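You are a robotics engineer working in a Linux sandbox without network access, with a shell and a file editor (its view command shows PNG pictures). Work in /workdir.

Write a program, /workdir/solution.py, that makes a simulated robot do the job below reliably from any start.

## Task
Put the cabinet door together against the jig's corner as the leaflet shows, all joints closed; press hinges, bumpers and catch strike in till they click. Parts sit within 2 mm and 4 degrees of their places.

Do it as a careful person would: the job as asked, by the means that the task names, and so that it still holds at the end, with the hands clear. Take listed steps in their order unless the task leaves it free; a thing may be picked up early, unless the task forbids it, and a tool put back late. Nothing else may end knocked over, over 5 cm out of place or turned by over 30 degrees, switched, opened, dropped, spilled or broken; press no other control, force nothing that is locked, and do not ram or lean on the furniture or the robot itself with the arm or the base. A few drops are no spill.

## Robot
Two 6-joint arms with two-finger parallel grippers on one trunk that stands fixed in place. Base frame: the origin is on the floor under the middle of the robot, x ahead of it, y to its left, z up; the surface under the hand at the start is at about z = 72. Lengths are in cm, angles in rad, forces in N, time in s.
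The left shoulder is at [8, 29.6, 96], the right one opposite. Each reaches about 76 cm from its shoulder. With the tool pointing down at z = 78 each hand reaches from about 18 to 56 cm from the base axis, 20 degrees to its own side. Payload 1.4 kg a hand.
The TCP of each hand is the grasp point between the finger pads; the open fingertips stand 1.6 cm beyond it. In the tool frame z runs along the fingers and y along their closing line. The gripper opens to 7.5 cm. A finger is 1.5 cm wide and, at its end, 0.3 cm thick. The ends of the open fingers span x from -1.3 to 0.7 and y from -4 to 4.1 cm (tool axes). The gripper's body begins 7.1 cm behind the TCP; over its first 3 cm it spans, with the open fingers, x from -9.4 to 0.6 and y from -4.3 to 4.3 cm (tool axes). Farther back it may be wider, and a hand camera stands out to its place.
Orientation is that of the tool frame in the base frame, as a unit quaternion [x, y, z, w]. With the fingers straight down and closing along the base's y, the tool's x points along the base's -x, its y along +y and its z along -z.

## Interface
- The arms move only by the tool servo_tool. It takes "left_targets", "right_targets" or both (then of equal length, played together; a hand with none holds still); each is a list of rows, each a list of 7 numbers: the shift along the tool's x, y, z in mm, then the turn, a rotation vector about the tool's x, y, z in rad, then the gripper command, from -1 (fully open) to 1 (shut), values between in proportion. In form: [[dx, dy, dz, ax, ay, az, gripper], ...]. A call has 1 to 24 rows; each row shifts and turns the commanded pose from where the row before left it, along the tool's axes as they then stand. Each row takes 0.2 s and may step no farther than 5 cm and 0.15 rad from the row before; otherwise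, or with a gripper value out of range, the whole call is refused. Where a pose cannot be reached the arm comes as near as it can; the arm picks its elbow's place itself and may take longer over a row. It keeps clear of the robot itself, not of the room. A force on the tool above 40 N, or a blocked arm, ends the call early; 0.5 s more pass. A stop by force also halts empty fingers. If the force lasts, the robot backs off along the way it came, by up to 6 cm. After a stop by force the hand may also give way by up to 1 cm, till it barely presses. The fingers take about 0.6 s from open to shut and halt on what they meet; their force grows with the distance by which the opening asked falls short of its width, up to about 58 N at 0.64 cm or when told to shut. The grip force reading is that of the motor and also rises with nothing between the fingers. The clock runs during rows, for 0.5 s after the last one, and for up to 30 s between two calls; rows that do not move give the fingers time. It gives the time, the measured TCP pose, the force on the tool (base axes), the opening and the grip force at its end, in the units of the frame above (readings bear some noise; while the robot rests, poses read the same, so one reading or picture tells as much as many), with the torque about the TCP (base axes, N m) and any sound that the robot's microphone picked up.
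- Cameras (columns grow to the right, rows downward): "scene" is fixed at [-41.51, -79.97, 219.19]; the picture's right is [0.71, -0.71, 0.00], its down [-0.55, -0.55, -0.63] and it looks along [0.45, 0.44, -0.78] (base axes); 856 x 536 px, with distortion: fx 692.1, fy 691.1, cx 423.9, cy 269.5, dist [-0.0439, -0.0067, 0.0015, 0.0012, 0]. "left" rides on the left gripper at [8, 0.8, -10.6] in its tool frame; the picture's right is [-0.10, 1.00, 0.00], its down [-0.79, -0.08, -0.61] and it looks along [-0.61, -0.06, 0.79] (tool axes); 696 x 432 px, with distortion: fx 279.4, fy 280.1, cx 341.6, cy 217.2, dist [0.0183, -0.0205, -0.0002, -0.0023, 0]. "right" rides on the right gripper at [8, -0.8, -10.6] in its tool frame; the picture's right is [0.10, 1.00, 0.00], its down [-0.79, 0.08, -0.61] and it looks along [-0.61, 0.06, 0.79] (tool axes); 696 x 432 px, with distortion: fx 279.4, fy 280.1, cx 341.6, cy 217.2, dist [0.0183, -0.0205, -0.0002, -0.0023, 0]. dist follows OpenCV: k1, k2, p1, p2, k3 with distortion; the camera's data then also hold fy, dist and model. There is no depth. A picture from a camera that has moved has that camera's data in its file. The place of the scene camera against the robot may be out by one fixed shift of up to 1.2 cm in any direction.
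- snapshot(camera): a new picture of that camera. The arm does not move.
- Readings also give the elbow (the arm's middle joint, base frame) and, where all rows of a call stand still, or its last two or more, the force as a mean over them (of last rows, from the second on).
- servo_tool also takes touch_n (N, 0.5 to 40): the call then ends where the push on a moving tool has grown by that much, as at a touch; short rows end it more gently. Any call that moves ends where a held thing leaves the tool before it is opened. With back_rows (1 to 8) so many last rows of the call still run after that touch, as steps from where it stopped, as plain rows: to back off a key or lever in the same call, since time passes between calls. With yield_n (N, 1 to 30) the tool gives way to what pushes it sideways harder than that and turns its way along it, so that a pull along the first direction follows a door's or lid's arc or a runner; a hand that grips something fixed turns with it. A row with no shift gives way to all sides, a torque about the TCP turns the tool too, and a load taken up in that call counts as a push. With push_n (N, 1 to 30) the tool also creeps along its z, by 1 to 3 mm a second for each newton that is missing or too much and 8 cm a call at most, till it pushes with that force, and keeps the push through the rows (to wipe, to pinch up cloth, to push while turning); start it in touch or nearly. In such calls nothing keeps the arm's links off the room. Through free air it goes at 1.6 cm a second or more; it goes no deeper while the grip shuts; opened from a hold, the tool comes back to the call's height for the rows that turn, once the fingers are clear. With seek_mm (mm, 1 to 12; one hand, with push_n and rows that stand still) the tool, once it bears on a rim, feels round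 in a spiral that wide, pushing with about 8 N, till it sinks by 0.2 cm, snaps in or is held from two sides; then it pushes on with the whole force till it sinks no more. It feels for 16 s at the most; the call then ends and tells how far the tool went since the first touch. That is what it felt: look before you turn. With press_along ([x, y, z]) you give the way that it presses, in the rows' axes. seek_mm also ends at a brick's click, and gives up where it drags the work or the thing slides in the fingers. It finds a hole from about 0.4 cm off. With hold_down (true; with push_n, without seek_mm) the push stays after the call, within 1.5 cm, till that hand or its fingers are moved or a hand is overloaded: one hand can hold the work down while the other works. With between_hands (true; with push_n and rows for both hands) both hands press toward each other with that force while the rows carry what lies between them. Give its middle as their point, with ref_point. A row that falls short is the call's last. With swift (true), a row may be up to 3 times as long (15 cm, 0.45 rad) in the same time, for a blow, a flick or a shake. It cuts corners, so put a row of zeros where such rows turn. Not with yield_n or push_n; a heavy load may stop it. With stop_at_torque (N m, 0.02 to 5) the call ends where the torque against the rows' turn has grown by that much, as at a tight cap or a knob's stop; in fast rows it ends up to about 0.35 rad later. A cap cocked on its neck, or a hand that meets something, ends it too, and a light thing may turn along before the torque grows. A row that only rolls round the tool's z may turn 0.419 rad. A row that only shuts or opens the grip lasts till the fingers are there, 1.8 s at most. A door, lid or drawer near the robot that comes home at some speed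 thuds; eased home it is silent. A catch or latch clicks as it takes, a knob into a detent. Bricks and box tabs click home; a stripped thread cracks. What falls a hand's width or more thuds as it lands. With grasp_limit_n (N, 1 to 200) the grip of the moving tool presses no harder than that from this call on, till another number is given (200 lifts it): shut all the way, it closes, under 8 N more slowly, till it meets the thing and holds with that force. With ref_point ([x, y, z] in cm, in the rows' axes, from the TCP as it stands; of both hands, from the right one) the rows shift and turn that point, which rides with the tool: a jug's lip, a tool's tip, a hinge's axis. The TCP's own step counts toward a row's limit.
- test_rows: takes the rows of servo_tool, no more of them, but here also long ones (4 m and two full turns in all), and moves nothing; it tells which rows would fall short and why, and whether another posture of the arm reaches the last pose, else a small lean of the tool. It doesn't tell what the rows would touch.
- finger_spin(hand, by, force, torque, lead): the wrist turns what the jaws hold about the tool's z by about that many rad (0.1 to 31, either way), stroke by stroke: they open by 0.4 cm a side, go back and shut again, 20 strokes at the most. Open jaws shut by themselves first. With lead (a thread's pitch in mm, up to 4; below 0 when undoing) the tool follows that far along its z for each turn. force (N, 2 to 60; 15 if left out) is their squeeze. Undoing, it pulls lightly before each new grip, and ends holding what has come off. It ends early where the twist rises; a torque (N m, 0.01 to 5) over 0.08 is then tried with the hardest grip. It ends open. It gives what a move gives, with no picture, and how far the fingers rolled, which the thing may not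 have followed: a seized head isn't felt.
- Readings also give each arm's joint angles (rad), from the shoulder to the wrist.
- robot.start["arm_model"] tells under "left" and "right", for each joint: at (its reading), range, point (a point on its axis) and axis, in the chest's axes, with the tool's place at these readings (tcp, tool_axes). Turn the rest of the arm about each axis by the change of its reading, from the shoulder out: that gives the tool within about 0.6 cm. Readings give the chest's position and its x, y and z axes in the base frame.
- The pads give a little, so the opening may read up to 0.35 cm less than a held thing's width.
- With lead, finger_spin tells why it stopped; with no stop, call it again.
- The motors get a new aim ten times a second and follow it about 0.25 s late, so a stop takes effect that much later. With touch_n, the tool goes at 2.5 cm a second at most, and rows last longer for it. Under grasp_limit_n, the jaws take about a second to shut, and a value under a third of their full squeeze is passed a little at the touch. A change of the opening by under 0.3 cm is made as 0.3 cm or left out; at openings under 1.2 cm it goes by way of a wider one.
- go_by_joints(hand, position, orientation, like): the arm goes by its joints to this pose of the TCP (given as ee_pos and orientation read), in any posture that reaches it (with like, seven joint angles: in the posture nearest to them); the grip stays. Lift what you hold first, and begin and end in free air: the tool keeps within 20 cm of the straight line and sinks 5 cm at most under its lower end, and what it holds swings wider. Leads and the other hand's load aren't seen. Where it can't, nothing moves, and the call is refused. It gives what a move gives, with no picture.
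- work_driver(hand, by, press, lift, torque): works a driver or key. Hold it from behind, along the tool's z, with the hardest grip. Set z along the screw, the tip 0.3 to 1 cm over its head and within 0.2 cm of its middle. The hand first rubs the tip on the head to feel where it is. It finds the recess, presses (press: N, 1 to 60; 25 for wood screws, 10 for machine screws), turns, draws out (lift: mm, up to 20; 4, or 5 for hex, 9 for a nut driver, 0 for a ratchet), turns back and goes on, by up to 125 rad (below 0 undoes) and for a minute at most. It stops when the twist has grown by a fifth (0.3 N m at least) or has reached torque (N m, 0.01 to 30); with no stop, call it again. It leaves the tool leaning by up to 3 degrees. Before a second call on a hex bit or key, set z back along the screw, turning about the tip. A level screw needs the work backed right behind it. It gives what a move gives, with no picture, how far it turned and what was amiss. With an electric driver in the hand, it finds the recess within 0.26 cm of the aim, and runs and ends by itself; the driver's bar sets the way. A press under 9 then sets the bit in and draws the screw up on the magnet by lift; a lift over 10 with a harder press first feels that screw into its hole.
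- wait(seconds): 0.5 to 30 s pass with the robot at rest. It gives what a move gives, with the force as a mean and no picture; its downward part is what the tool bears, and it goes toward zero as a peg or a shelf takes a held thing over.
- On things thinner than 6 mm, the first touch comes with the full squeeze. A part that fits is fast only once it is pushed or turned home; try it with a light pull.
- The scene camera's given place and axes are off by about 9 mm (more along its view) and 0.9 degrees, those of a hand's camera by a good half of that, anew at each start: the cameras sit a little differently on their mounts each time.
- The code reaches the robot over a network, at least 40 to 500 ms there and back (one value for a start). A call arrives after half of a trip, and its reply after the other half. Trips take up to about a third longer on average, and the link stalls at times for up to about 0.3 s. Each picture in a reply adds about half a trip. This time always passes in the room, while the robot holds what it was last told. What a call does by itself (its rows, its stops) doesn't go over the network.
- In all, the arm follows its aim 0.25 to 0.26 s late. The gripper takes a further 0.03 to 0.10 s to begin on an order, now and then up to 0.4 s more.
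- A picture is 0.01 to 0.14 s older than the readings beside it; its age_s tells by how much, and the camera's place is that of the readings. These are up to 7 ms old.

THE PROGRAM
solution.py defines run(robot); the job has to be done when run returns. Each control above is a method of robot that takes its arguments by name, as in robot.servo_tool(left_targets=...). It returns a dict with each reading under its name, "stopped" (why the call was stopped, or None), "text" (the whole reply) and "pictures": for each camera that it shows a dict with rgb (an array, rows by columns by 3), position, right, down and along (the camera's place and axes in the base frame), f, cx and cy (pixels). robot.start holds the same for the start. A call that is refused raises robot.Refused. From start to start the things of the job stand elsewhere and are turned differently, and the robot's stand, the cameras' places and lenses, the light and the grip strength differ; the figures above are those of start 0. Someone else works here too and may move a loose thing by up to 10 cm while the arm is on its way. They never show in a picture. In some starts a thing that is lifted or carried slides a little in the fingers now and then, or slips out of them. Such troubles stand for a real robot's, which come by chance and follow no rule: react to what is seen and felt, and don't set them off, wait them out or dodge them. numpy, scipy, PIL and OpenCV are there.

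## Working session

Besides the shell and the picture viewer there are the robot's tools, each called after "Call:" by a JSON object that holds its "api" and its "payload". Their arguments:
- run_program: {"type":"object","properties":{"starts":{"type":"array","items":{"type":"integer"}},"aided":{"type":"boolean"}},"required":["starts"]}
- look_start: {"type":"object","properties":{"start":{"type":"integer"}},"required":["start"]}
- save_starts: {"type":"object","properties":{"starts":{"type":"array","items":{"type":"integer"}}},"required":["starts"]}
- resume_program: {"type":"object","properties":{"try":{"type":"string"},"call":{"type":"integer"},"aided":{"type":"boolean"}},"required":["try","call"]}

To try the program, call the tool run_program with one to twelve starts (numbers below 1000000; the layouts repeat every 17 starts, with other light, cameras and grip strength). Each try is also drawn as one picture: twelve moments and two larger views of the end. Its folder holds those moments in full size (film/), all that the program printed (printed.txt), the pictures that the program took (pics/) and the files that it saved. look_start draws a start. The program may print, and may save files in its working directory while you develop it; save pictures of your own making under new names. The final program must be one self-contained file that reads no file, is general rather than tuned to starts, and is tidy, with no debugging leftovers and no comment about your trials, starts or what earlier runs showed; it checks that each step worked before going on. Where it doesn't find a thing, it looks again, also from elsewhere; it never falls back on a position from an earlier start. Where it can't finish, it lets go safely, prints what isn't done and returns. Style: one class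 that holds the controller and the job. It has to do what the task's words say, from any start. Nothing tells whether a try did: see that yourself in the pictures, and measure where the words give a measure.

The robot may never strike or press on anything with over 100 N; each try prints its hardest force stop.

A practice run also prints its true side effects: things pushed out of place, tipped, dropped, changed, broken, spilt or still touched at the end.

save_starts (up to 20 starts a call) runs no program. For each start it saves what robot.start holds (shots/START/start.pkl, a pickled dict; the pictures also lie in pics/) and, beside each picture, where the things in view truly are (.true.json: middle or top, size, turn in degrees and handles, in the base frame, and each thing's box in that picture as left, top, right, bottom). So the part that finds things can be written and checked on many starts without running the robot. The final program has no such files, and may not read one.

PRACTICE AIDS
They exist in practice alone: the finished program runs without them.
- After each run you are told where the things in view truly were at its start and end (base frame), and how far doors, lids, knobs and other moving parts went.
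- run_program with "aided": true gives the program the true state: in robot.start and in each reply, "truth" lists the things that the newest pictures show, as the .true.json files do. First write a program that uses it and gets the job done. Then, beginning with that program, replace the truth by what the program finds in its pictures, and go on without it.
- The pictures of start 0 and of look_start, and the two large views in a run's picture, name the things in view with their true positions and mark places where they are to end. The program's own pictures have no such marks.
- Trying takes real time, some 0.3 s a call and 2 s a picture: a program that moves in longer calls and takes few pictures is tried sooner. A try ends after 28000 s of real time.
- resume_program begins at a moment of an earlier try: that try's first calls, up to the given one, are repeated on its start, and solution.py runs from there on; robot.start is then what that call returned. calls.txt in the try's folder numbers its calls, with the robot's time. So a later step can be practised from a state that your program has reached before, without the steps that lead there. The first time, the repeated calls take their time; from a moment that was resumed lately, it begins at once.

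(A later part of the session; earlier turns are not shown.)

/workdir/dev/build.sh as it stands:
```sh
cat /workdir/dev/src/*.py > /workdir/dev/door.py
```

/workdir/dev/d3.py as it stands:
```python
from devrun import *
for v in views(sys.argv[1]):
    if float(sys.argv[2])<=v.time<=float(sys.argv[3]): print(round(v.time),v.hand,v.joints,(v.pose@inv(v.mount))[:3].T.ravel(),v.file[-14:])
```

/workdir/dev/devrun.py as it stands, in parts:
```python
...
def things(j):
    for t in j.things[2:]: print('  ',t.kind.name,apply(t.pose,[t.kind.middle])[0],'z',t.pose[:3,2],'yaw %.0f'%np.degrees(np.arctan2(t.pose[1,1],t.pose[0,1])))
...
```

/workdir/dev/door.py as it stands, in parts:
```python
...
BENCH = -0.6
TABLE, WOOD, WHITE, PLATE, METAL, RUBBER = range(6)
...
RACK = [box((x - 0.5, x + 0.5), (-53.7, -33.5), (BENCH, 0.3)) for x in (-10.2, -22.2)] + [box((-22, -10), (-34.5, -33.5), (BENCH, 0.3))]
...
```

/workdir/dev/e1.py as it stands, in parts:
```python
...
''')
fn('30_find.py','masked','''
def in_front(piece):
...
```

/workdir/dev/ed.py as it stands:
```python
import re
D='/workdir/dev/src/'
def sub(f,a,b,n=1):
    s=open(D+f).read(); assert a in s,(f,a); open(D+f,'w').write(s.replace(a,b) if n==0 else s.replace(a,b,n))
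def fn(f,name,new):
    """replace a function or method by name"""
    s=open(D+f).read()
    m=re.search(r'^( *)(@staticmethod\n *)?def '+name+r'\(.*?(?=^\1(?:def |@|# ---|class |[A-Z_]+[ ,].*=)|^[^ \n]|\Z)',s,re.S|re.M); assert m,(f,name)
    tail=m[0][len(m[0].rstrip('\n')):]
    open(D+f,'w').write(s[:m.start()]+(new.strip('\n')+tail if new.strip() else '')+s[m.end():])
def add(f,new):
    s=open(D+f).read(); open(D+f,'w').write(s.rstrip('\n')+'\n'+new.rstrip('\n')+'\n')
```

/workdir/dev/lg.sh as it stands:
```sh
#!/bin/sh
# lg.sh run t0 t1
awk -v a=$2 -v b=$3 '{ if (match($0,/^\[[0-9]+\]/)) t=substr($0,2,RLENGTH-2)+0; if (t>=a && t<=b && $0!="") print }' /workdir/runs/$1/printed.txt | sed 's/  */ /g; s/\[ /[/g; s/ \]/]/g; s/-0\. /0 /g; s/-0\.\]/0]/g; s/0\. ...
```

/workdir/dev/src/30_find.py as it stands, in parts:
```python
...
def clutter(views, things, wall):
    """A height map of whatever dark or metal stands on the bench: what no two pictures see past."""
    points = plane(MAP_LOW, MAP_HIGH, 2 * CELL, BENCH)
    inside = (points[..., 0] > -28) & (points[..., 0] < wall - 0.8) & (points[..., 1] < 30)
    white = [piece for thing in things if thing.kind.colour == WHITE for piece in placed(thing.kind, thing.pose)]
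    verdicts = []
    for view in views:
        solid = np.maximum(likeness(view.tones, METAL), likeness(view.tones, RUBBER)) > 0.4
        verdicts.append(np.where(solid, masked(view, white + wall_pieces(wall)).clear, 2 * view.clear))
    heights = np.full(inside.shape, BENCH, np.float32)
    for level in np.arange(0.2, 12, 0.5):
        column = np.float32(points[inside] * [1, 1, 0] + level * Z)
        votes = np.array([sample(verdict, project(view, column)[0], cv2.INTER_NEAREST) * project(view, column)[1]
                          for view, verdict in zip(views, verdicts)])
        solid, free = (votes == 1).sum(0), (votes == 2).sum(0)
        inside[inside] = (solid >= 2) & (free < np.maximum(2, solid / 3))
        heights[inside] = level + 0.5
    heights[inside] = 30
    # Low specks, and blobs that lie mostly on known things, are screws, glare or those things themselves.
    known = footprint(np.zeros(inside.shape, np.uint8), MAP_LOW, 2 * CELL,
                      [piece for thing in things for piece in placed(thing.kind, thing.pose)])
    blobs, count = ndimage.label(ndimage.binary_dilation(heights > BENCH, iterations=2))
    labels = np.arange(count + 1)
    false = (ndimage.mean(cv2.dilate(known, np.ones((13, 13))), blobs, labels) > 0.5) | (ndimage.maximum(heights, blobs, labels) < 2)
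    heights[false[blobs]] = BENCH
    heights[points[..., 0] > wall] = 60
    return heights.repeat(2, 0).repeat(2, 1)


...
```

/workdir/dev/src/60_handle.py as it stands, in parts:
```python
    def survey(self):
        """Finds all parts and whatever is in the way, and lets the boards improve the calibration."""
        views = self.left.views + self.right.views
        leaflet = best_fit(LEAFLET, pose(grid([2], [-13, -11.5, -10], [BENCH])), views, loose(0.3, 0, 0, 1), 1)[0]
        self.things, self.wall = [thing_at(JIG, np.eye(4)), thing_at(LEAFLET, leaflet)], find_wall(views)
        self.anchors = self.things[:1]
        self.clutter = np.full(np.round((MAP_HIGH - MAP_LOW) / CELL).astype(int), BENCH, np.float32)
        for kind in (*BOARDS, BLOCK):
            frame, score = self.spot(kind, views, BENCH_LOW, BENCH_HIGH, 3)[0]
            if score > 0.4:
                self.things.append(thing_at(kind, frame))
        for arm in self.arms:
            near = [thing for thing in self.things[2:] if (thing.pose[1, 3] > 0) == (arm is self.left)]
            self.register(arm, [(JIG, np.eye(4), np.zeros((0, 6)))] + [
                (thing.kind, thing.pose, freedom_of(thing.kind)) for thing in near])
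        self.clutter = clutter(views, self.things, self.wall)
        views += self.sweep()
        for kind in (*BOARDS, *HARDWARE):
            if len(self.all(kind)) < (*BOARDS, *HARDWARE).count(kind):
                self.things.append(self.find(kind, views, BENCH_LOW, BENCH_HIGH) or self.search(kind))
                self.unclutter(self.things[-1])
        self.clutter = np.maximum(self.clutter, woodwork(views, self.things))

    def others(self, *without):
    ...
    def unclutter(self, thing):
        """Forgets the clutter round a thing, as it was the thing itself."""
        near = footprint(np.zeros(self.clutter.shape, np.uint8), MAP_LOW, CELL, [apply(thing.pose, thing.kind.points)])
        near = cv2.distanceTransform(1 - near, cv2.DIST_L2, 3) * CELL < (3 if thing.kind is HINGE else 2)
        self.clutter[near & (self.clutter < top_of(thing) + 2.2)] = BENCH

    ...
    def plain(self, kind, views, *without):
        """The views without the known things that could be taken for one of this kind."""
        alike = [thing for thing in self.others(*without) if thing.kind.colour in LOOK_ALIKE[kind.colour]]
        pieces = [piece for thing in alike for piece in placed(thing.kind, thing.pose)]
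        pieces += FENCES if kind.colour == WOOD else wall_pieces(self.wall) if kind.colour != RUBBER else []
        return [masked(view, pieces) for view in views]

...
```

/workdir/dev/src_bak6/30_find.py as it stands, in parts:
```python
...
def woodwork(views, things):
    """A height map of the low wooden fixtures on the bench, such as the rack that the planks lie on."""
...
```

View /workdir/v/a.png

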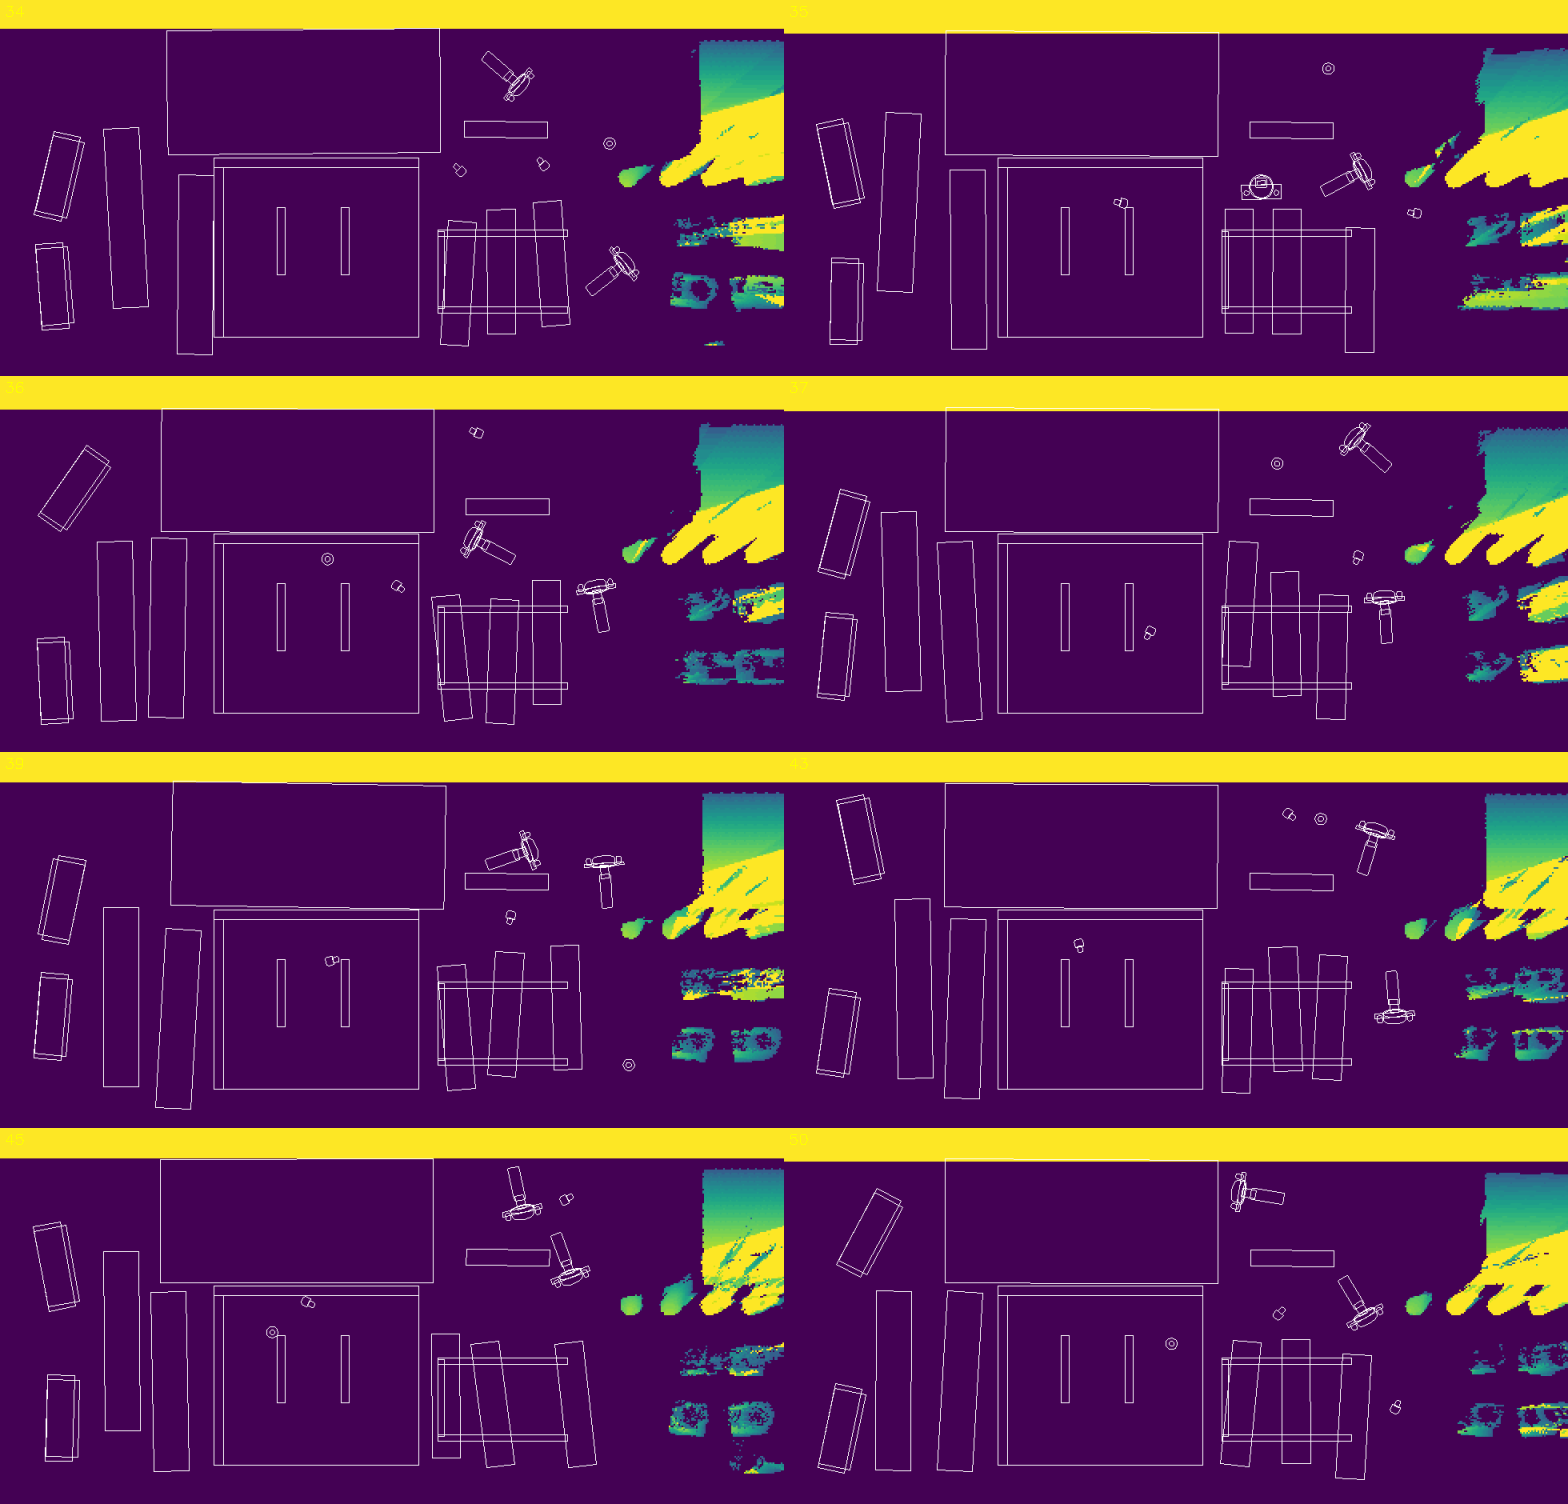

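```bash
cd /workdir/dev; cat > e2.py <<'EOF'
from ed import *
sub('60_handle.py','''                self.unclutter(self.things[-1])
        self.clutter = np.maximum(self.clutter, woodwork(views, self.things))
''','''                self.clutter = clutter(views, self.things, self.wall)
''')
fn('60_handle.py','unclutter','')
sub('60_handle.py','FENCES if kind.colour == WOOD','FENCES + RACK if kind.colour == WOOD')
sub('30_find.py','heights[false[blobs]] = BENCH','heights[false[blobs] | ndimage.binary_dilation(known, iterations=3)] = BENCH')
EOF
python3 e2.py; sh build.sh; ./lg.sh 037_start34 640 960 150 | grep -v anchor
```

```text
[650] dragged [1.5 0 0.] [0.12 0 0.01 -0.01 0.06 0]
[652] dragged [1.5 0 0.] [2.35 0.27 -0.02 0.01 -0.03 0.]
[665] find plank 0.95 [-13.88 -51.18 0.79] [0 0 1.]
[665] find plank 0.68 [-9.47 -50.84 0.78] [0.01 0 1.]
[665] find plank 0.61 [-4.8 -50.51 0.72] [0.01 0 1.]
[665] find plank 0.59 [-18.52 -51.52 0.86] [0.01 0 1.]
[665] plan plank r 14.1 = 4.1+5.0+5.0+0.0 GOAL [-16.2 -16.9 0.9] 1.0 z [-0.38 -0.03 -0.92] [0 -0.38 -0.92] cam 0.4 0.4 w 4.4 0.6 
[675] fit plank 0.93 [-0.03 -0.04 0 0 0 0] [-13.91 -51.21 0.79]
[684] closed 4.32 [0.12 0.04 0.08 0 0 0]
[687] fit plank 0.79 [0.01 0 0.05 0 0 0.] [-13.55 -51.14 4.96]
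[687] in hand True 4.32 [0 7.94 1.41]
[694] fit plank 0.78 [-0.01 0.16 0.32 0.03 0 0.] [-16.14 -16.58 4.23]
[694] in hand True 4.32 [-0.01 8.05 1.37]
[700] put 0.09 [0.1 0.17 0.13 0 -0.01 0]
[706] fit plank 0.89 [0.1 -0.21 0 0 0 -0.01] [-15.99 -16.94 0.92]
[706] push plank [1. 0 0.] right cost 9.6 tool [-0.48 0.13 -0.87] [-0.26 -0.97 0] aside 0 travel 0.09
[724] short 0.18 [-0.07 0.16 0.2]
[725] short 0.04 [-0.06 0.11 0.18]
[726] short 0.07 [-0.15 0.02 -0.07]
[727] short 0.07 [-0.21 0.01 0.01]
[729] short -0.05 [-0.15 0.1 0.08]
[733] fit plank 0.8 [0.19 -0.01 0 0 0 0.02] [-15.71 -16.96 0.92]
[733] push plank [0 1. 0.] right cost 3.0 tool [-0.07 0.25 -0.97] [-0.97 -0.26 0] aside 0 travel 2.96
[748] pushed [0.19 0.4 0.15 0.01 -0.01 0]
[753] fit plank 0.91 [-0.11 0.4 0 0 0 -0.01] [-15.82 -13.6 0.92]
[753] push plank [1. 0 0.] right cost 9.5 tool [0 0 -1.] [0 -1. 0] aside 0 travel -0.08
[768] short 0.07 [0.04 0.21 0.07]
[770] short 0.20 [-0.14 -0.14 -0.01]
[771] short -0.11 [0.03 -0.01 -0.08]
[776] fit plank 0.81 [0.08 0 0 0 0 0.] [-15.74 -13.6 0.92]
[776] SEATED plank [0.16 0.4 0 0 0 -0.05]
[776] push plank [1. 0 0.] right cost 9.1 tool [0 0 -1.] [0 -1. 0] aside 0 travel -0.16
[795] short 0.15 [-0.01 0.26 0.12]
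[796] short 0.05 [-0.01 -0.05 -0.14]
[797] short -0.04 [0.02 0.09 0.08]
[802] fit plank 0.83 [0 0 0 0 0 0] [-15.74 -13.6 0.92]
[802] push plank [0 1. 0.] right cost 2.9 tool [-0.07 0.25 -0.97] [-0.97 -0.26 0] aside 0 travel -0.40
[818] pushed [0.06 0.38 0.02 0.01 0 0.]
[823] fit plank 0.88 [-0.15 0 0 0 0 0.] [-15.89 -13.6 0.92]
[823] push plank [1. 0 0.] right cost 9.6 tool [0 0 -1.] [0 -1. 0] aside 0 travel -0.01
[838] short 0.14 [-0.03 0.12 0.01]
[840] short 0.08 [-0.06 -0.21 -0.14]
[841] short -0.15 [0.1 0.11 0.18]
[846] fit plank 0.81 [0.15 0 0 0 0 0] [-15.74 -13.6 0.92]
[846] SEATED plank [0.16 0.4 0 0 0 -0.12]
[846] FAILED the plank doesn't go home
[864] find plank 0.9 [-15.83 -13.58 0.8] [-0.03 0.01 1.]
[864] find plank 0.71 [-15.85 -8.59 0.74] [-0.04 0.02 1.]
[864] find plank 0.61 [-15.82 -18.39 0.86] [-0.03 0.01 1.]
[864] find plank 0.58 [-15.87 -5.29 0.66] [-0.04 0.02 1.]
[864] push plank [1. 0 0.] right cost 10.1 tool [0 0 -1.] [0 -1. 0] aside 0 travel -0.07
[888] short 0.23 [-0.12 0.04 0.14]
[889] short -0.11 [0.06 0.05 0.13]
[894] fit plank 0.84 [0.08 -0.05 0 0 0 -0.01] [-15.75 -13.63 0.92]
[894] push plank [0 1. 0.] right cost 2.9 tool [-0.07 0.25 -0.97] [-0.97 -0.26 0] aside 0 travel -0.37
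[911] pushed [0.06 0.41 0.08 0.01 0 0]
[916] fit plank 0.91 [-0.11 -0.01 0 0 0 0.] [-15.86 -13.64 0.92]
[916] push plank [1. 0 0.] right cost 9.6 tool [0 0 -1.] [0 -1. 0] aside 0 travel -0.04
[932] short 0.12 [0.06 0.13 0.04]
[934] short 0.01 [0.08 0.02 0.05]
[938] fit plank 0.78 [0.12 -0.05 0 0 0 0.] [-15.73 -13.69 0.92]
[938] SEATED plank [0.17 0.31 0 -0.64 -1.57 -0.3]
CHECKPOINT b5 call 523 t 940.1
 cpu 119 rss 239
[940] plan rail l 14.3 = 1.1+0.7+1.1+11.4 stage [-11.5 15. 0.3] 1.0 z [0 0 -1.] [0 0 -1.] cam -0.0 -0.0 w 5.0 1.9 
```

```bash
cd /workdir/runs/037_start34; ls | head -30; ls film | head -30; tail -5 printed.txt | cut -c1-200; for r in 34 35 36 37 43 50; do echo == $r; grep SEATED ../037_start$r/printed.txt | cut -c1-90; done
```

```text
calls.txt
ck_b1.pkl
ck_b2.pkl
ck_b3.pkl
ck_b4.pkl
ck_b5.pkl
ck_b6.pkl
ck_b7.pkl
ck_cal.pkl
ck_clear.pkl
ck_h1.pkl
ck_x.pkl
film
film.png
pics
printed.txt
solution.py
views.pkl
00_0s.png
01_49s.png
02_116s.png
03_212s.png
04_296s.png
05_470s.png
06_652s.png
07_940s.png
08_1099s.png
09_1354s.png
10_1584s.png
11_1907s.png




END cpu 292 wall 4389 home hrrpppch
== 34
[326] SEATED hinge stile [-0.31 -0.    0.    0.    0.   -0.23]
[408] SEATED rail [ 0.05  0.04  0.    0.    0.   -0.32]
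[502] SEATED plank [-0.16  0.14  0.    0.    0.    0.75]
[619] SEATED plank [0.09 0.3  0.   0.   0.   0.18]
[776] SEATED plank [ 0.16  0.4   0.    0.    0.   -0.05]
[846] SEATED plank [ 0.16  0.4   0.    0.    0.   -0.12]
[938] SEATED plank [ 0.17  0.31  0.   -0.64 -1.57 -0.3 ]
[1120] SEATED rail [0.07 0.15 0.   0.   0.   0.37]
[1488] SEATED catch stile [0.02 0.21 0.   0.   0.   0.02]
== 35
[400] SEATED hinge stile [ 0.04 -0.03  0.    0.    0.   -0.15]
[487] SEATED rail [ 0.06  0.06  0.    0.    0.   -0.37]
[590] SEATED plank [-0.12 -0.05  0.    0.    0.   -2.28]
[681] SEATED plank [-0.17  0.03  0.    0.    0.   -1.62]
[810] SEATED plank [-0.29  0.18  0.    0.    0.    0.16]
[993] SEATED rail [ 0.12 -0.55  0.    0.    0.    1.5 ]
[1054] SEATED rail [ 0.22 -0.31  0.    0.    0.   -0.88]
[1164] SEATED catch stile [0.02 0.01 0.   0.   0.   0.02]
== 36
[1195] SEATED hinge stile [ 0.05 -0.03  0.    0.    0.   -0.13]
[1311] SEATED rail [ 0.02  0.02  0.    0.    0.   -0.02]
[1402] SEATED plank [-0.02 -0.07  0.    0.    0.    1.09]
[1490] SEATED plank [-0.03  0.04  0.    0.    0.    0.37]
[1602] SEATED plank [-0.43  0.28  0.    0.    0.    0.17]
[1663] SEATED plank [-0.39  0.27  0.    0.    0.    0.34]
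[1741] SEATED plank [-0.1   0.31  0.   -0.34 -0.76 -1.54]
[1914] SEATED rail [ 0.11 -0.16  0.    0.    0.    3.04]
[1991] SEATED rail [0.11 0.04 0.   0.   0.   0.22]
[2103] SEATED catch stile [ 0.04  0.03  0.    0.    0.   -0.07]
== 37
[370] SEATED hinge stile [ 0.04 -0.03  0.    0.    0.   -0.16]
[459] SEATED rail [ 0.04  0.07  0.    0.    0.   -0.46]
[560] SEATED plank [-0.07 -0.05  0.    0.    0.   -2.35]
[607] SEATED plank [-0.02 -0.14  0.    0.    0.   -1.99]
[698] SEATED plank [-0.12 -0.1   0.    0.    0.   -1.89]
[805] SEATED plank [-0.12 -0.15  0.    0.    0.    0.89]
[980] SEATED rail [ 0.17 -0.25  0.    0.    0.    2.68]
[1058] SEATED rail [ 0.05 -0.08  0.    0.    0.    0.34]
[1181] SEATED catch stile [0.05 0.11 0.   0.   0.   0.04]
== 43
[424] SEATED hinge stile [-0.03 -0.04  0.    0.    0.   -0.31]
[512] SEATED rail [ 0.11 -0.09  0.    0.    0.    0.03]
[604] SEATED plank [-0.04  0.15  0.    0.    0.   -1.15]
[721] SEATED plank [-0.05  0.1   0.    0.    0.   -2.31]
[740] SEATED plank [ 0.21  0.13  0.    0.    0.   -0.2 ]
[889] SEATED plank [-0.04  0.1   0.    0.    0.    0.08]
[1079] SEATED rail [0.   0.07 0.   0.   0.   0.16]
[1170] SEATED catch stile [-0.01  0.06  0.    0.    0.   -0.62]
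== 50
[376] SEATED hinge stile [-0.01 -0.03  0.    0.    0.   -0.36]
[458] SEATED rail [ 0.16 -0.02  0.    0.    0.    0.12]
[565] SEATED plank [ 0.02  0.11  0.    0.    0.   -1.59]
[656] SEATED plank [-0.11  0.12  0.    0.    0.   -0.64]
[784] SEATED plank [-0.15  0.25  0.    0.    0.   -1.04]
[937] SEATED rail [0.02 0.1  0.   0.   0.   0.23]
[1028] SEATED catch stile [-0.07 -0.06  0.    0.    0.   -0.14]
```

```bash
cd /workdir/dev; ./lg.sh 037_start36 1500 1995 140 | grep -v "find "
```

```text
[1500] fit plank 0.9 [-0.09 0.01 0 0 0 0] [-17.93 -35.68 0.75]
[1511] closed 4.33 [0.17 0.03 0 0 -0.01 0.]
[1515] fit plank 0.9 [-0.15 -0.07 0.14 0 -0.01 0] [-17.81 -35.64 5.11]
[1515] in hand True 4.33 [-0.02 -8.35 1.1]
[1521] fit plank 0.9 [-0.02 0.01 -0.14 -0.01 0 0.] [-16.21 -17.04 3.67]
[1521] in hand True 4.33 [0 -8.37 1.12]
[1526] put 0.05 [0.14 0.07 0.09 0 0 0]
[1532] anchor 0.66 [0.07 0.04 0.13 -0.24 -0.03 -0.26]
[1532] fit plank 0.93 [-0.09 0.05 0 0 0 0.] [-16.11 -16.72 0.92]
[1532] push plank [1. 0 0.] right cost 3.4 tool [0.26 0.48 -0.84] [0 -0.87 -0.5] aside 0 travel 0.21
[1547] anchor 0.92 [-0.02 -0.02 0 -0.18 0 -0.25]
[1549] short 0.11 [0.05 0.27 0.21]
[1550] short 0.12 [-0.03 0.19 0.15]
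[1552] short 0.00 [0 0.03 0.1]
[1556] anchor 0.95 [-0.01 0.07 0.03 -0.37 0.24 -0.03]
[1556] fit plank 0.81 [-0.2 0.16 0 0 0 0] [-16.1 -16.57 0.92]
[1556] push plank [0 1. 0.] right cost 2.9 tool [-0.07 0.25 -0.97] [-0.97 -0.26 0] aside 0 travel 2.57
[1574] pushed [0.16 0.23 0.27 0.01 -0.01 0]
[1579] anchor 0.90 [0.19 0.11 0.09 -0.28 0.4 -0.21]
[1579] fit plank 0.85 [-0.11 -0.08 0 0 0 0.] [-16.21 -14.08 0.92]
[1579] push plank [1. 0 0.] right cost 3.7 tool [0.35 0.35 -0.87] [-0.71 0.71 0] aside 0 travel 0.31
[1595] anchor 0.93 [-0.08 0.05 0.17 -0.08 0.55 0.01]
[1597] short 0.01 [0.02 0.09 0.]
[1602] anchor 0.92 [-0.01 -0.11 0.06 0.18 0.7 -0.06]
[1602] fit plank 0.88 [-0.42 0.35 0 0 0 0.01] [-16.33 -13.72 0.92]
[1602] SEATED plank [-0.43 0.28 0 0 0 0.17]
[1602] push plank [1. 0 0.] right cost 3.1 tool [0.35 0.35 -0.87] [-0.71 0.71 0] aside 0 travel 0.43
[1615] anchor 0.83 [-0.07 0.06 0.14 -0.17 0.44 -0.03]
[1617] short -0.02 [0.08 -0.01 0.07]
[1622] anchor 0.93 [-0.01 -0.1 0.08 0.02 0.7 -0.09]
[1622] fit plank 0.88 [-0.42 -0.01 0 0 0 0] [-16.32 -13.73 0.92]
[1622] push plank [0 1. 0.] right cost 2.8 tool [0.18 0.18 -0.97] [-0.71 0.71 0] aside 0 travel -0.27
[1636] pushed [0.26 0.28 0.13 0.01 -0.01 0.01]
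[1641] anchor 0.95 [0.06 0.08 0.04 -0.41 0.41 -0.06]
[1641] fit plank 0.62 [0.28 -0.14 0 0 0 -0.01] [-16.04 -13.87 0.92]
[1641] push plank [1. 0 0.] right cost 3.3 tool [0.35 0.35 -0.87] [-0.71 0.71 0] aside 0 travel 0.14
[1654] anchor 0.91 [-0.07 0.05 0.17 -0.16 0.62 -0.01]
[1657] short 0.06 [-0.03 -0.06 -0.02]
[1658] short -0.04 [0.01 -0.04 -0.01]
[1663] anchor 0.92 [-0.01 -0.11 0.05 0.05 0.74 -0.09]
[1663] fit plank 0.87 [-0.39 0.14 0 0 0 0.01] [-16.29 -13.73 0.92]
[1663] SEATED plank [-0.39 0.27 0 0 0 0.34]
[1663] FAILED the plank doesn't go home
[1676] push plank [1. 0 0.] right cost 3.6 tool [0.35 0.35 -0.87] [-0.71 0.71 0] aside 0 travel 0.05
[1692] anchor 0.90 [-0.06 0.09 0.17 -0.07 0.6 -0.03]
[1694] short -0.05 [0.2 -0.01 -0.03]
[1698] anchor 0.91 [-0.04 -0.08 0.06 0.05 0.76 -0.03]
[1698] fit plank 0.89 [-0.37 0.17 0 0 0 0.] [-16.27 -13.69 0.92]
[1698] push plank [0 1. 0.] right cost 2.8 tool [0.18 0.18 -0.97] [-0.71 0.71 0] aside 0 travel -0.31
[1715] pushed [0 0.28 -0.01 0.01 -0.01 0.]
[1720] anchor 0.91 [0.1 0.02 0.04 -0.35 0.42 -0.07]
[1720] fit plank 0.9 [0.14 -0.18 0 0 0 -0.02] [-16.13 -13.87 0.92]
[1720] push plank [1. 0 0.] right cost 3.3 tool [0.35 0.35 -0.87] [-0.71 0.71 0] aside 0 travel 0.23
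[1733] anchor 0.91 [-0.05 0.1 0.16 -0.17 0.56 0.03]
[1735] short 0.10 [0 0.06 -0.12]
[1736] short -0.15 [0.18 0.06 0.03]
[1741] anchor 0.90 [0 -0.1 0.06 0.04 0.69 -0.09]
[1741] fit plank 0.64 [-0.1 0.18 0 0 0 -0.01] [-16. -13.69 0.92]
[1741] SEATED plank [-0.1 0.31 0 -0.34 -0.76 -1.54]
CHECKPOINT b5 call 820 t 1742.7
 cpu 245 rss 339
[1743] plan rail l 18.0 = 1.3+2.3+1.2+13.2 stage [-16.5 20 0.3] 1.0 z [0.58 -0.4 -0.71] [0.35 -0.61 -0.71] cam -0.7 -0.7 w 5.0 1.9 
[1756] fit rail 0.94 [0.35 0.23 0 0 0 0.01] [8.77 23.32 0.35]
[1765] closed 4.93 [0.07 -0.02 -0.15 0 -0.01 0]
[1768] fit rail 0.78 [-0.03 0.02 0.19 0 0 0.] [8.35 23.21 3.54]
[1768] in hand True 4.93 [-0.92 0 0.91]
[1774] fit rail 0.39 [-0.01 0.01 0.01 0 0 0.] [-16.88 19.84 3.03]
[1774] in hand False 4.93 [-0.92 0 0.91]
[1779] put 0.02 [0.28 0.14 0.02 0 -0.01 0.01]
[1784] plan rail l 5.2 = 1.9+1.1+2.2+0.0 GOAL [-12.7 -27.2 1.] 1.0 z [-0.19 0.33 -0.92] [0.38 0 -0.92] cam -0.4 -0.4 w 5.0 1.9 
[1796] fit rail 0.94 [-0.12 -0.01 0 0 0 0.] [-16.31 20.16 0.35]
[1806] closed 4.93 [-0.09 0.11 -0.06 0.01 0 0]
[1810] fit rail 0.73 [0.02 -0.05 0.09 0 0 0] [-16.33 20.14 4.24]
[1810] in hand True 4.93 [0.48 0.01 1.18]
[1818] fit rail 0.77 [0.01 -0.01 0.01 0 0 0.] [-12.95 -27.06 3.66]
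[1818] in hand True 4.93 [0.49 0 1.17]
[1830] put -0.0 [0.03 -0.11 0 0 0 0]
[1836] anchor 0.93 [0.12 0.06 0.07 -0.09 -0.02 0.03]
[1836] fit rail 0.94 [-0.08 -0.07 0 0 0 0] [-12.71 -27.46 0.95]
[1836] push rail [1. 0 0.] left cost 3.8 tool [0.35 -0.35 -0.87] [-0.71 -0.71 0] aside 0 travel 1.21
[1856] pushed [0.14 0.05 0.14 -0.01 0 0.]
[1861] anchor 0.80 [-0.1 0.02 -0.19 -0.04 0.02 -0.16]
[1861] fit rail 0.91 [0.3 0.11 0 0 0 0.01] [-11.2 -27.35 0.95]
[1861] push rail [0 1. 0.] right cost 4.9 tool [-0.07 0.25 -0.97] [-0.97 -0.26 0] aside 0 travel 1.85
[1885] anchor 0.88 [0.03 -0.05 0.18 -0.33 0.46 -0.12]
[1887] short 0.04 [0.23 0.03 0.34]
[1888] short -0.10 [0.16 0.11 0.2]
[1893] anchor 0.93 [0.17 0.01 0.12 -0.22 0.42 -0.07]
[1893] fit rail 0.48 [-0.4 -0.21 0 0 0 0.03] [-11.61 -25.71 0.95]
[1893] push rail [1. 0 0.] right cost 2.8 tool [0.25 -0.07 -0.97] [-0.26 -0.97 0] aside 0 travel 0.11
[1908] pushed [0.04 -0.04 0.12 0 0 0.]
[1914] anchor 0.88 [0.07 -0.03 0.01 -0.13 -0.12 -0.31]
[1914] fit rail 0.56 [0.11 0.05 0 0 0 0.01] [-11.39 -25.66 0.95]
[1914] SEATED rail [0.11 -0.16 0 0 0 3.04]
[1914] push rail [1. 0 0.] right cost 2.5 tool [0.26 0 -0.97] [0 -1. 0] aside 0 travel -0.11
[1928] pushed [0.17 0.14 0.07 0 -0.01 0]
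[1933] anchor 0.81 [0.05 0.01 0.07 -0.31 0.11 -0.04]
[1933] fit rail 0.48 [-0.01 -0.01 0 0 0 -0.01] [-11.4 -25.67 0.95]
[1933] push rail [0 1. 0.] right cost 2.8 tool [-0.07 0.25 -0.97] [-0.97 -0.26 0] aside 0 travel 0.17
[1951] anchor 0.88 [0.07 -0.06 0.17 -0.35 0.51 -0.06]
[1953] short -0.02 [-0.09 0.17 0.16]
[1958] anchor 0.93 [0.13 -0.06 0.14 -0.24 0.3 -0.17]
[1958] fit rail 0.46 [-0.08 -0.16 0 0 0 -0.01] [-11.48 -25.66 0.95]
[1958] push rail [1. 0 0.] right cost 2.8 tool [0.25 -0.07 -0.97] [-0.26 -0.97 0] aside 0 travel -0.02
[1975] pushed [0.08 0.04 0.22 0 0 0.]
[1981] anchor 0.87 [0.1 -0.02 0.05 -0.33 -0.2 -0.22]
[1981] fit rail 0.41 [0.09 0.03 0 0 0 0.01] [-11.4 -25.63 0.95]
[1991] anchor 0.94 [0.07 0.06 0.07 -0.55 0.72 -0.33]
[1991] anchor 0.89 [0 -0.11 0.07 0.09 -0.25 -0.4]
[1991] fit rail 0.61 [0.09 0.2 0 0 0 -0.03] [-11.39 -25.46 0.95]
[1991] SEATED rail [0.11 0.04 0 0 0 0.22]
CHECKPOINT b6 call 962 t 1994.3
 cpu 267 rss 339
[1994] plan catch stile l 3.9 = 1.1+1.6+1.1+0.0 GOAL [-21.8 -14.5 1.] 1.0 z [0 0 -1.] [0 0 -1.] cam -0.0 -0.0 w 5.5 1.9 
```

```bash
cd /workdir/dev; ./lg.sh 037_start37 1181 1500 170 | grep -v "find \|anchor"; ./lg.sh 037_start50 1280 1480 170 | grep -v "find \|anchor"
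```

```text
[1181] fit catch stile 0.7 [0.05 -0.02 0 0 0 -0.01] [-20.2 -13.89 0.95]
[1181] SEATED catch stile [0.05 0.11 0 0 0 0.04]
CHECKPOINT b7 call 652 t 1183.0
 cpu 130 rss 292
[1183] plan hinge r 46.0 = 5.3+2.3+5.6+32.8 stage [-16.5 12.5 1.3] -0.3 z [0.7 0.02 -0.71] [0.35 0.61 -0.71] cam -0.7 -0.7 w 1.7 1.9 
[1183] plan hinge r 46.0 = 5.3+2.3+5.6+32.8 stage [-16.5 12.5 1.3] -0.3 z [0.7 0.02 -0.71] [0.35 0.61 -0.71] cam -0.7 -0.7 w 1.7 1.9 
[1196] fit hinge 0.39 [-0.28 0.04 0.11 0 0.01 0] [-9.16 -58.85 1.64]
[1204] closed 1.72 [0.05 -0.02 0.09 0 0 0.]
[1208] fit hinge 0.04 [0.05 0.02 -0.11 0 0.02 0.] [-9.46 -58.73 5.07]
[1208] in hand False 1.72 [1.45 0 6.07]
[1218] fit hinge 0.54 [0.02 0.08 -0.1 -0.01 0.01 0.] [-16.5 12.2 3.69]
[1218] in hand True 1.72 [1.48 -0.01 6.14]
[1225] put 0.24 [0.24 0.35 0.33 0.01 0 0]
[1230] plan hinge l 24.4 = 5.6+2.3+1.3+15.2 stage [-11.5 20 0.6] 1.0 z [0.31 0.53 -0.79] [0 0.92 -0.38] cam -0.6 0.9 w 1.7 1.1 
[1247] fit hinge 0.6 [-0.46 -0.36 0.24 0 0.01 0.] [-16.75 12.43 1.5]
[1255] closed 1.7 [0.04 0.08 0.02 0 0 0.]
[1258] fit hinge 0.51 [0.05 0.04 -0.49 -0.06 0.03 0] [-16.7 12.64 4.96]
[1258] in hand True 1.7 [1.56 0.02 6.02]
[1268] fit hinge 0.38 [0.02 -0.04 0.03 -0.02 0 0] [-11.77 19.94 3.24]
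[1268] in hand True 1.7 [1.62 0 5.96]
[1279] put 0.37 [0.33 0.19 0.41 0.02 0 -0.01]
[1284] plan hinge l 7.7 = 3.3+1.0+3.4+0.0 GOAL [-2.2 -6. 1.9] 1.0 z [0 -0.38 -0.92] [0.38 0 -0.92] cam -0.4 -0.4 w 1.7 1.1 
[1292] fit hinge 0.92 [0.08 0.13 0.53 -0.04 0 0.] [-11.04 20.34 1.13]
[1302] closed 1.73 [0.01 0.07 0.03 0 0 0.]
[1306] fit hinge 0.89 [-0.02 -0.23 -0.35 -0.02 0 0.] [-11.28 19.97 4.43]
[1306] in hand True 1.72 [0.03 0 5.15]
[1312] fit hinge 0.26 [-0.1 0.01 0 0 0.03 0] [-2.3 -6.08 4.59]
[1312] in hand False 1.72 [0.03 0 5.15]
[1323] fit hinge stile 0.92 [0.07 0.06 0 0 0 0] [-2.68 -13.94 0.95]
[1323] fit hinge 0.71 [0.07 0 0 0 0 0.] [-3.23 -6.18 3.1]
[1323] at [-1.1 0.06 0] way [0.97 0.26 0.] turn [0.08 0.2 0.16]
[1329] touched 0 [-0.49 -0.11 -0.04]
[1333] swept [0.09 0.04 -0.8]
[1335] press 6 [0.07 -0.03 0.02] [1.3, -0.2, 7.1]
[1336] press 12 [0.18 -0.06 0] [1.6, -1.1, 12.9]
[1338] press 17 [0.09 -0.16 -0.06] [5.0, -2.1, 16.5]
[1339] press 22 [0.01 0.09 -0.26] [0.9, -0.2, 21.2]
[1341] press 26 [0.04 0.11 -0.25] [-2.8, 0.7, 25.3]
[1343] press 30 [0.71 -0.13 0.8] [-3.2, 1.0, 5.5]
[1344] press 34 [0.78 -0.18 0.61] [-4.0, 0.4, 9.6]
[1351] fingertips 0 [0.36 -0.01 -0.93] 9.415667916992405
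[1358] fit hinge stile 0.64 [-0.27 0.03 -0.05 0 0 0.01] [-3.02 -13.97 0.9]
[1358] fit hinge 0.0 [0.03 0 0 0 0 0.] [-2.57 -5.96 1.85]
[1358] FAILED the hinge isn't in its hole
[1367] plan hinge l 25.7 = 6.3+2.2+2.3+15.0 stage [-11.5 20 0.6] 1.0 z [0.7 0.1 -0.71] [0 0.87 -0.5] cam -0.7 0.9 w 1.7 1.1 
[1383] fit hinge 0.0 [0 0 0 0 0 0.] [0.01 -7.99 3.33]
[1399] plan hinge l 24.6 = 5.1+2.2+2.3+15.0 stage [-11.5 20 0.6] 1.0 z [0.69 -0.02 -0.72] [0 0.87 -0.5] cam -0.7 0.9 w 1.7 1.9 
[1415] fit hinge 0.0 [0 0 0 0 0 0.] [-0.02 -8.15 3.28]
[1432] plan hinge l 24.5 = 5.0+2.2+2.3+15.0 stage [-11.5 20 0.6] 1.0 z [0.69 0 -0.73] [0 0.87 -0.5] cam -0.7 0.9 w 1.7 1.1 
[1450] fit hinge 0.0 [0 0 0 0 0 0.] [0.02 -8.13 3.21]
[1472] restless 0.10344080432788844
[1284] fit hinge 0.0 [-0.09 0 -0.3 0 0 0.] [-2.34 -6.33 4.12]
[1284] in hand False 1.74 [0.08 0.02 4.73]
[1298] fit hinge stile 0.74 [0.24 -0.08 -0.02 -0.01 0.01 0] [-2.51 -14.08 0.93]
[1298] fit hinge 0.0 [0.18 0 0 0 0 0.] [-2.69 -6. 3.01]
[1298] at [-0.81 0.3 0.] way [0.97 0.26 0.] turn [0.73 -1.33 -0.06]
[1320] touched 0 [-0.51 0.38 0.02]
[1339] swept [-0.44 0.3 -0.22]
[1342] wiggled [-0.49 0.36 -0.15]
[1346] wiggled [-0.44 0.31 -0.04]
[1347] fit hinge stile 0.69 [0.22 0.03 -0.01 -0.01 0.01 0.] [-2.53 -13.97 0.94]
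[1347] at [-0.44 0.2 -0.07] way [0.97 0.26 0.] turn [0.13 -0.27 4.7]
[1381] touched 0 [-0.37 -0.37 0.12]
[1400] swept [-0.3 -0.05 -0.28]
[1401] wiggled [-0.26 0.04 -0.12]
[1403] fit hinge stile 0.71 [0.18 0.09 0 -0.01 0.01 0] [-2.57 -13.91 0.95]
[1403] at [-0.25 -0.01 -0.12] way [0.97 0.26 0.] turn [0.45 -0.36 0.4]
[1425] touched 0.12 [-0.38 -0.29 -0.08]
[1443] swept [-0.31 -0.1 -0.33]
[1445] wiggled [-0.18 0 -0.17]
[1446] fit hinge stile 0.72 [0.27 0.12 -0.05 -0.01 0.01 0] [-2.48 -13.88 0.9]
[1446] at [-0.28 -0.01 -0.14] way [0.97 0.26 0.] turn [0.23 -0.39 0.16]
[1453] touched -0.12 [-0.44 -0.08 -0.02]
[1472] swept [-0.26 -0.01 -0.3]
[1480] wiggled [-0.14 0.09 -0.33]
```

```bash
cd /workdir/runs; awk '$0 ~ /13(3[5-9]|4[0-9])\./' 037_start37/calls.txt | cut -c1-250; head -3 037_start37/calls.txt | cut -c1-200; cd ../dev; ./lg.sh 037_start50 1028 1285 170 | grep -v "find \|anchor";  ./lg.sh 037_start50 1480 1700 270 | grep -v "find \|anchor"; python3 d3.py 037_start50 1280 1450; python3 d3.py 037_start37 1300 1360;  python3 d3.py 037_start35 1200 1250
```

```text
731 1336.1 s servo_tool
732 1337.6 s servo_tool
733 1339.2 s servo_tool
734 1340.7 s servo_tool
735 1342.7 s servo_tool
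736 1344.2 s servo_tool
737 1347.1 s servo_tool
738 1348.7 s servo_tool
1 4.6 s servo_tool
2 5.8 s wait
3 6.0 s snapshot
[1028] fit catch stile 0.71 [-0.07 -0.01 0 0 0 0] [-20.32 -14.06 0.95]
[1028] SEATED catch stile [-0.07 -0.06 0 0 0 -0.14]
CHECKPOINT b7 call 586 t 1030.0
 cpu 120 rss 340
[1030] plan hinge r 59.3 = 1.5+1.0+1.4+55.4 stage [-1.5 -52.5 1.3] -0.3 z [-0.02 0 -1.] [0 0 -1.] cam 0.0 -0.0 w 1.7 1.9 
[1030] plan hinge r 59.3 = 1.5+1.0+1.4+55.4 stage [-1.5 -52.5 1.3] -0.3 z [-0.02 0 -1.] [0 0 -1.] cam 0.0 -0.0 w 1.7 1.9 
[1051] fit hinge 0.91 [0.07 -0.02 0.47 -0.05 0 0.] [-2.93 -55.79 1.92]
[1060] closed 1.74 [0.05 0.04 0.09 0 0 0.]
[1063] fit hinge 0.99 [0.08 0.01 -0.96 0.06 -0.1 0.] [-2.82 -55.74 4.78]
[1063] in hand True 1.71 [1.45 -0.03 3.9]
[1071] fit hinge 1.08 [-0.01 0.09 -0.15 -0.11 0 0.] [-1.74 -52.45 3.9]
[1071] in hand True 1.71 [1.97 -0.02 3.59]
[1078] put 0.23 [-0.08 -0.1 0.26 -0.01 0 0]
[1083] plan hinge r 46.8 = 7.9+1.8+4.1+33.0 stage [-1.5 -52.5 0.6] 1.0 z [0 -0.71 -0.71] [0 -0.87 -0.5] cam -0.7 0.9 w 1.7 1.1 
[1098] fit hinge 0.43 [-0.13 0.29 0.33 0 0.03 0] [-1.74 -52.34 1.59]
[1113] closed 1.72 [0.03 -0.07 -0.08 0 0 0.]
[1116] fit hinge 0.2 [-0.02 0.04 -0.17 0.01 0 0] [-1.6 -52.29 5.11]
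[1116] in hand False 1.72 [1.27 0 5.02]
[1123] STOPPED stopped in row 22 (right hand): the force on the tool passed its limit at 42 N (the readings are from after the stop); the commanded pose is now the measur
[1124] FAILED the right hand was None
[1132] fit hinge 0.17 [0.01 -0.12 -0.05 0.05 0 0] [-1.84 -52.34 4.18]
[1132] in hand False 1.72 [1.27 0 5.02]
[1144] put 0.35 [0.33 0.08 0.44 -0.02 -0.01 0.02]
[1147] STOPPED None ["right hand out of reach, approached as far as the arm can: row 1 (row 1: the arm can't take that pose from this posture; short by 0.0 cm and 0.052 r
[1160] plan hinge r 46.7 = 7.7+1.8+4.1+33.0 stage [-1.5 -52.5 0.6] 1.0 z [0.06 -0.73 -0.68] [0 -0.87 -0.5] cam -0.7 0.9 w 1.7 1.1 
[1175] fit hinge 0.42 [-0.02 0.09 -0.01 0.01 0.05 0.] [-1.84 -51.72 1.56]
[1186] closed 1.74 [-0.02 0.06 -0.1 0 0 0]
[1189] fit hinge 0.21 [0.02 -0.02 -0.06 0.04 0 0.] [-2.04 -51.84 5.11]
[1189] in hand False 1.74 [1.3 0 5.17]
[1201] fit hinge 0.5 [-0.03 -0.09 0.11 -0.02 0 0.] [-1.8 -52.7 2.92]
[1201] in hand True 1.72 [1.28 -0.01 5.08]
[1206] put 0.32 [0.27 0.22 0.31 0 0 0]
[1211] plan hinge r 33.4 = 1.8+1.0+1.2+29.3 stage [-1.5 -52.5 0.6] 1.0 z [0 -0.26 -0.97] [-0.13 0.22 -0.97] cam 0.3 0.3 w 1.7 1.1 
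[1220] fit hinge 1.11 [-0.04 -0.17 0.84 0.02 0.02 -0.01] [-1.34 -52.39 1.44]
[1227] closed 1.74 [0.25 0.06 -0.06 0 -0.01 0]
[1230] fit hinge 1.04 [0.06 0.05 -0.16 0.02 -0.01 0.] [-0.95 -52.27 5.02]
[1230] in hand True 1.74 [0.59 0.03 5.06]
[1240] fit hinge 1.03 [-0.03 0.01 0.04 0 0 0.] [-1.56 -52.62 3.26]
[1240] in hand True 1.74 [0.63 0.05 5.02]
[1246] put 0.61 [0.19 -0.03 0.6 0 -0.01 0.]
[1251] plan hinge r 20.8 = 7.0+1.0+12.8+0.0 GOAL [-2.2 -6. 1.9] 1.0 z [0.4 -0.69 -0.61] [0.79 0 -0.61] cam -0.8 -0.8 w 1.7 1.9 
[1260] fit hinge 0.86 [-0.08 -0.06 0.31 -0.01 0 0.01] [-1.51 -52.6 0.91]
[1268] closed 1.74 [0.02 -0.04 0.13 0 -0.01 0]
[1271] fit hinge 0.42 [0.02 -0.06 -0.06 -0.01 -0.01 0] [-1.56 -52.77 4.75]
[1271] in hand True 1.74 [0.08 0.02 4.73]
[1284] fit hinge 0.0 [-0.09 0 -0.3 0 0 0.] [-2.34 -6.33 4.12]
[1284] in hand False 1.74 [0.08 0.02 4.73]
[1480] wiggled [-0.14 0.09 -0.33]
[1484] wiggled [-0.03 0.03 -0.18]
[1485] fit hinge stile 0.76 [0.25 -0.08 -0.02 -0.01 0.01 0.] [-2.5 -14.08 0.93]
[1485] at [0.1 0.2 -0.22] way [0.97 0.26 0.] turn [0.13 -0.44 4.01]
[1522] touched 0 [-0.2 -0.41 -0.06]
[1540] swept [0.08 -0.23 -0.32]
[1558] swept [0.09 -0.37 -1.27]
[1560] press 6 [0.04 0.04 0.3] [0.6, 0.8, 8.8]
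[1561] press 12 [0.06 0.22 0.19] [-0.5, 0.0, 13.6]
[1563] STOPPED stopped in row 4 (right hand): the arm was blocked; the commanded pose is now the measured one []
[1564] press 17 [-0.09 0.07 0.55] [0.5, 1.9, -0.7]
[1569] fingertips 0 [0.22 -0.13 -0.97] 7.468947355344325
[1586] fit hinge stile 0.97 [-0.09 0.07 0.02 0 0 0.] [-2.84 -14.27 0.97]
[1586] fit hinge 0.78 [0.1 -0.03 0 0 0 0.] [-2.26 -6.3 1.92]
[1596] press 6 [0.14 -0.08 0.32] [1.0, -0.2, 8.4]
[1598] press 12 [0.13 -0.2 0.26] [-0.5, 0.3, 14.3]
[1599] press 17 [0.25 -0.17 0.26] [0.2, 0.9, 19.2]
[1601] HEARD heard: snap []
[1601] press 22 [0.06 -0.04 0.] [0.8, -1.4, 25.2]
CHECKPOINT h1 call 820 t 1606.6
 cpu 167 rss 340
[1607] plan hinge r 45.5 = 6.4+1.8+1.3+36.1 stage [-1.5 -52.5 1.3] -0.3 z [0.19 0.52 -0.83] [0 -0.54 -0.84] cam 0.6 0.5 w 1.7 2.5 SKEW -10
[1641] STOPPED stopped in row 2 (right hand): the force on the tool passed its limit at 40 N (the readings are from after the stop); the commanded pose is now the measured one []
[1642] FAILED the right hand was None
[1646] restless 0.3141655614480988
[1652] FAILED no hand gets the hinge to its place
[1672] plan hinge r 49.0 = 12.4+2.2+1.9+32.5 stage [-1.5 -52.5 1.3] -0.3 z [0.28 0.69 -0.67] [0.64 -0.37 -0.67] cam -0.7 -0.7 w 1.7 1.2 SKEW -10
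[1699] restless 0.2887905815638735
[1700] restless 0.5551576352712815
1284 right [1.   1.4  0.34 0.72 2.32 0.71] [-0.63 -0.   -0.78 -0.    1.   -0.01  0.78 -0.   -0.63 -2.12 -6.29  9.15] /768_right.png
1298 right [1.02 1.31 0.58 0.55 2.35 0.72] [-0.61  0.   -0.8   0.    1.    0.    0.8   0.   -0.61 -2.85 -6.    8.18] /778_right.png
1347 right [1.   1.27 0.66 0.47 2.28 0.62] [-0.62 -0.06 -0.79 -0.08  1.   -0.01  0.78  0.06 -0.62 -2.41 -5.83  8.13] /793_right.png
1403 right [1.   1.37 0.45 0.63 2.33 0.71] [-0.62 -0.   -0.79 -0.01  1.    0.    0.79  0.01 -0.62 -2.2  -5.98  8.09] /809_right.png
1446 right [1.   1.43 0.34 0.69 2.33 0.71] [-0.62 -0.   -0.79 -0.    1.   -0.    0.79 -0.   -0.62 -2.14 -5.92  8.02] /822_right.png
1306 left [-0.28  0.89  1.17  1.21  1.15 -1.83] [  0.     0.9   -0.43   1.    -0.01  -0.01  -0.01  -0.43  -0.9  -11.23  20.29   9.57] s/769_left.png
1312 left [0.32 1.16 0.66 0.95 1.69 0.36] [-0.93 -0.   -0.37 -0.    1.    0.    0.37  0.   -0.93 -2.16 -6.07  9.74] s/772_left.png
1323 left [0.33 1.1  0.83 0.85 1.69 0.36] [-0.93  0.   -0.36 -0.    1.    0.    0.36  0.   -0.93 -3.24 -6.18  8.37] s/780_left.png
1358 left [0.28 0.63 1.13 0.59 1.67 1.07] [-0.55 -0.72 -0.43 -0.48  0.69 -0.55  0.69 -0.1  -0.72 -0.27 -7.1  26.59] s/799_left.png
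1200 right [ 0.26  0.53  2.15 -0.48  1.81  0.06] [ -0.61  -0.02  -0.79  -0.     1.    -0.02   0.79  -0.01  -0.61  -3.13 -39.91   8.75] /678_right.png
1207 right [0.86 1.27 0.63 0.51 2.23 0.53] [-0.62 -0.01 -0.78 -0.    1.   -0.01  0.78 -0.01 -0.62 -1.94 -6.33  8.93] /681_right.png
1219 right [0.88 1.23 0.79 0.38 2.24 0.54] [-0.61  0.   -0.79 -0.    1.    0.    0.79  0.   -0.61 -2.84 -6.13  7.43] /689_right.png
```

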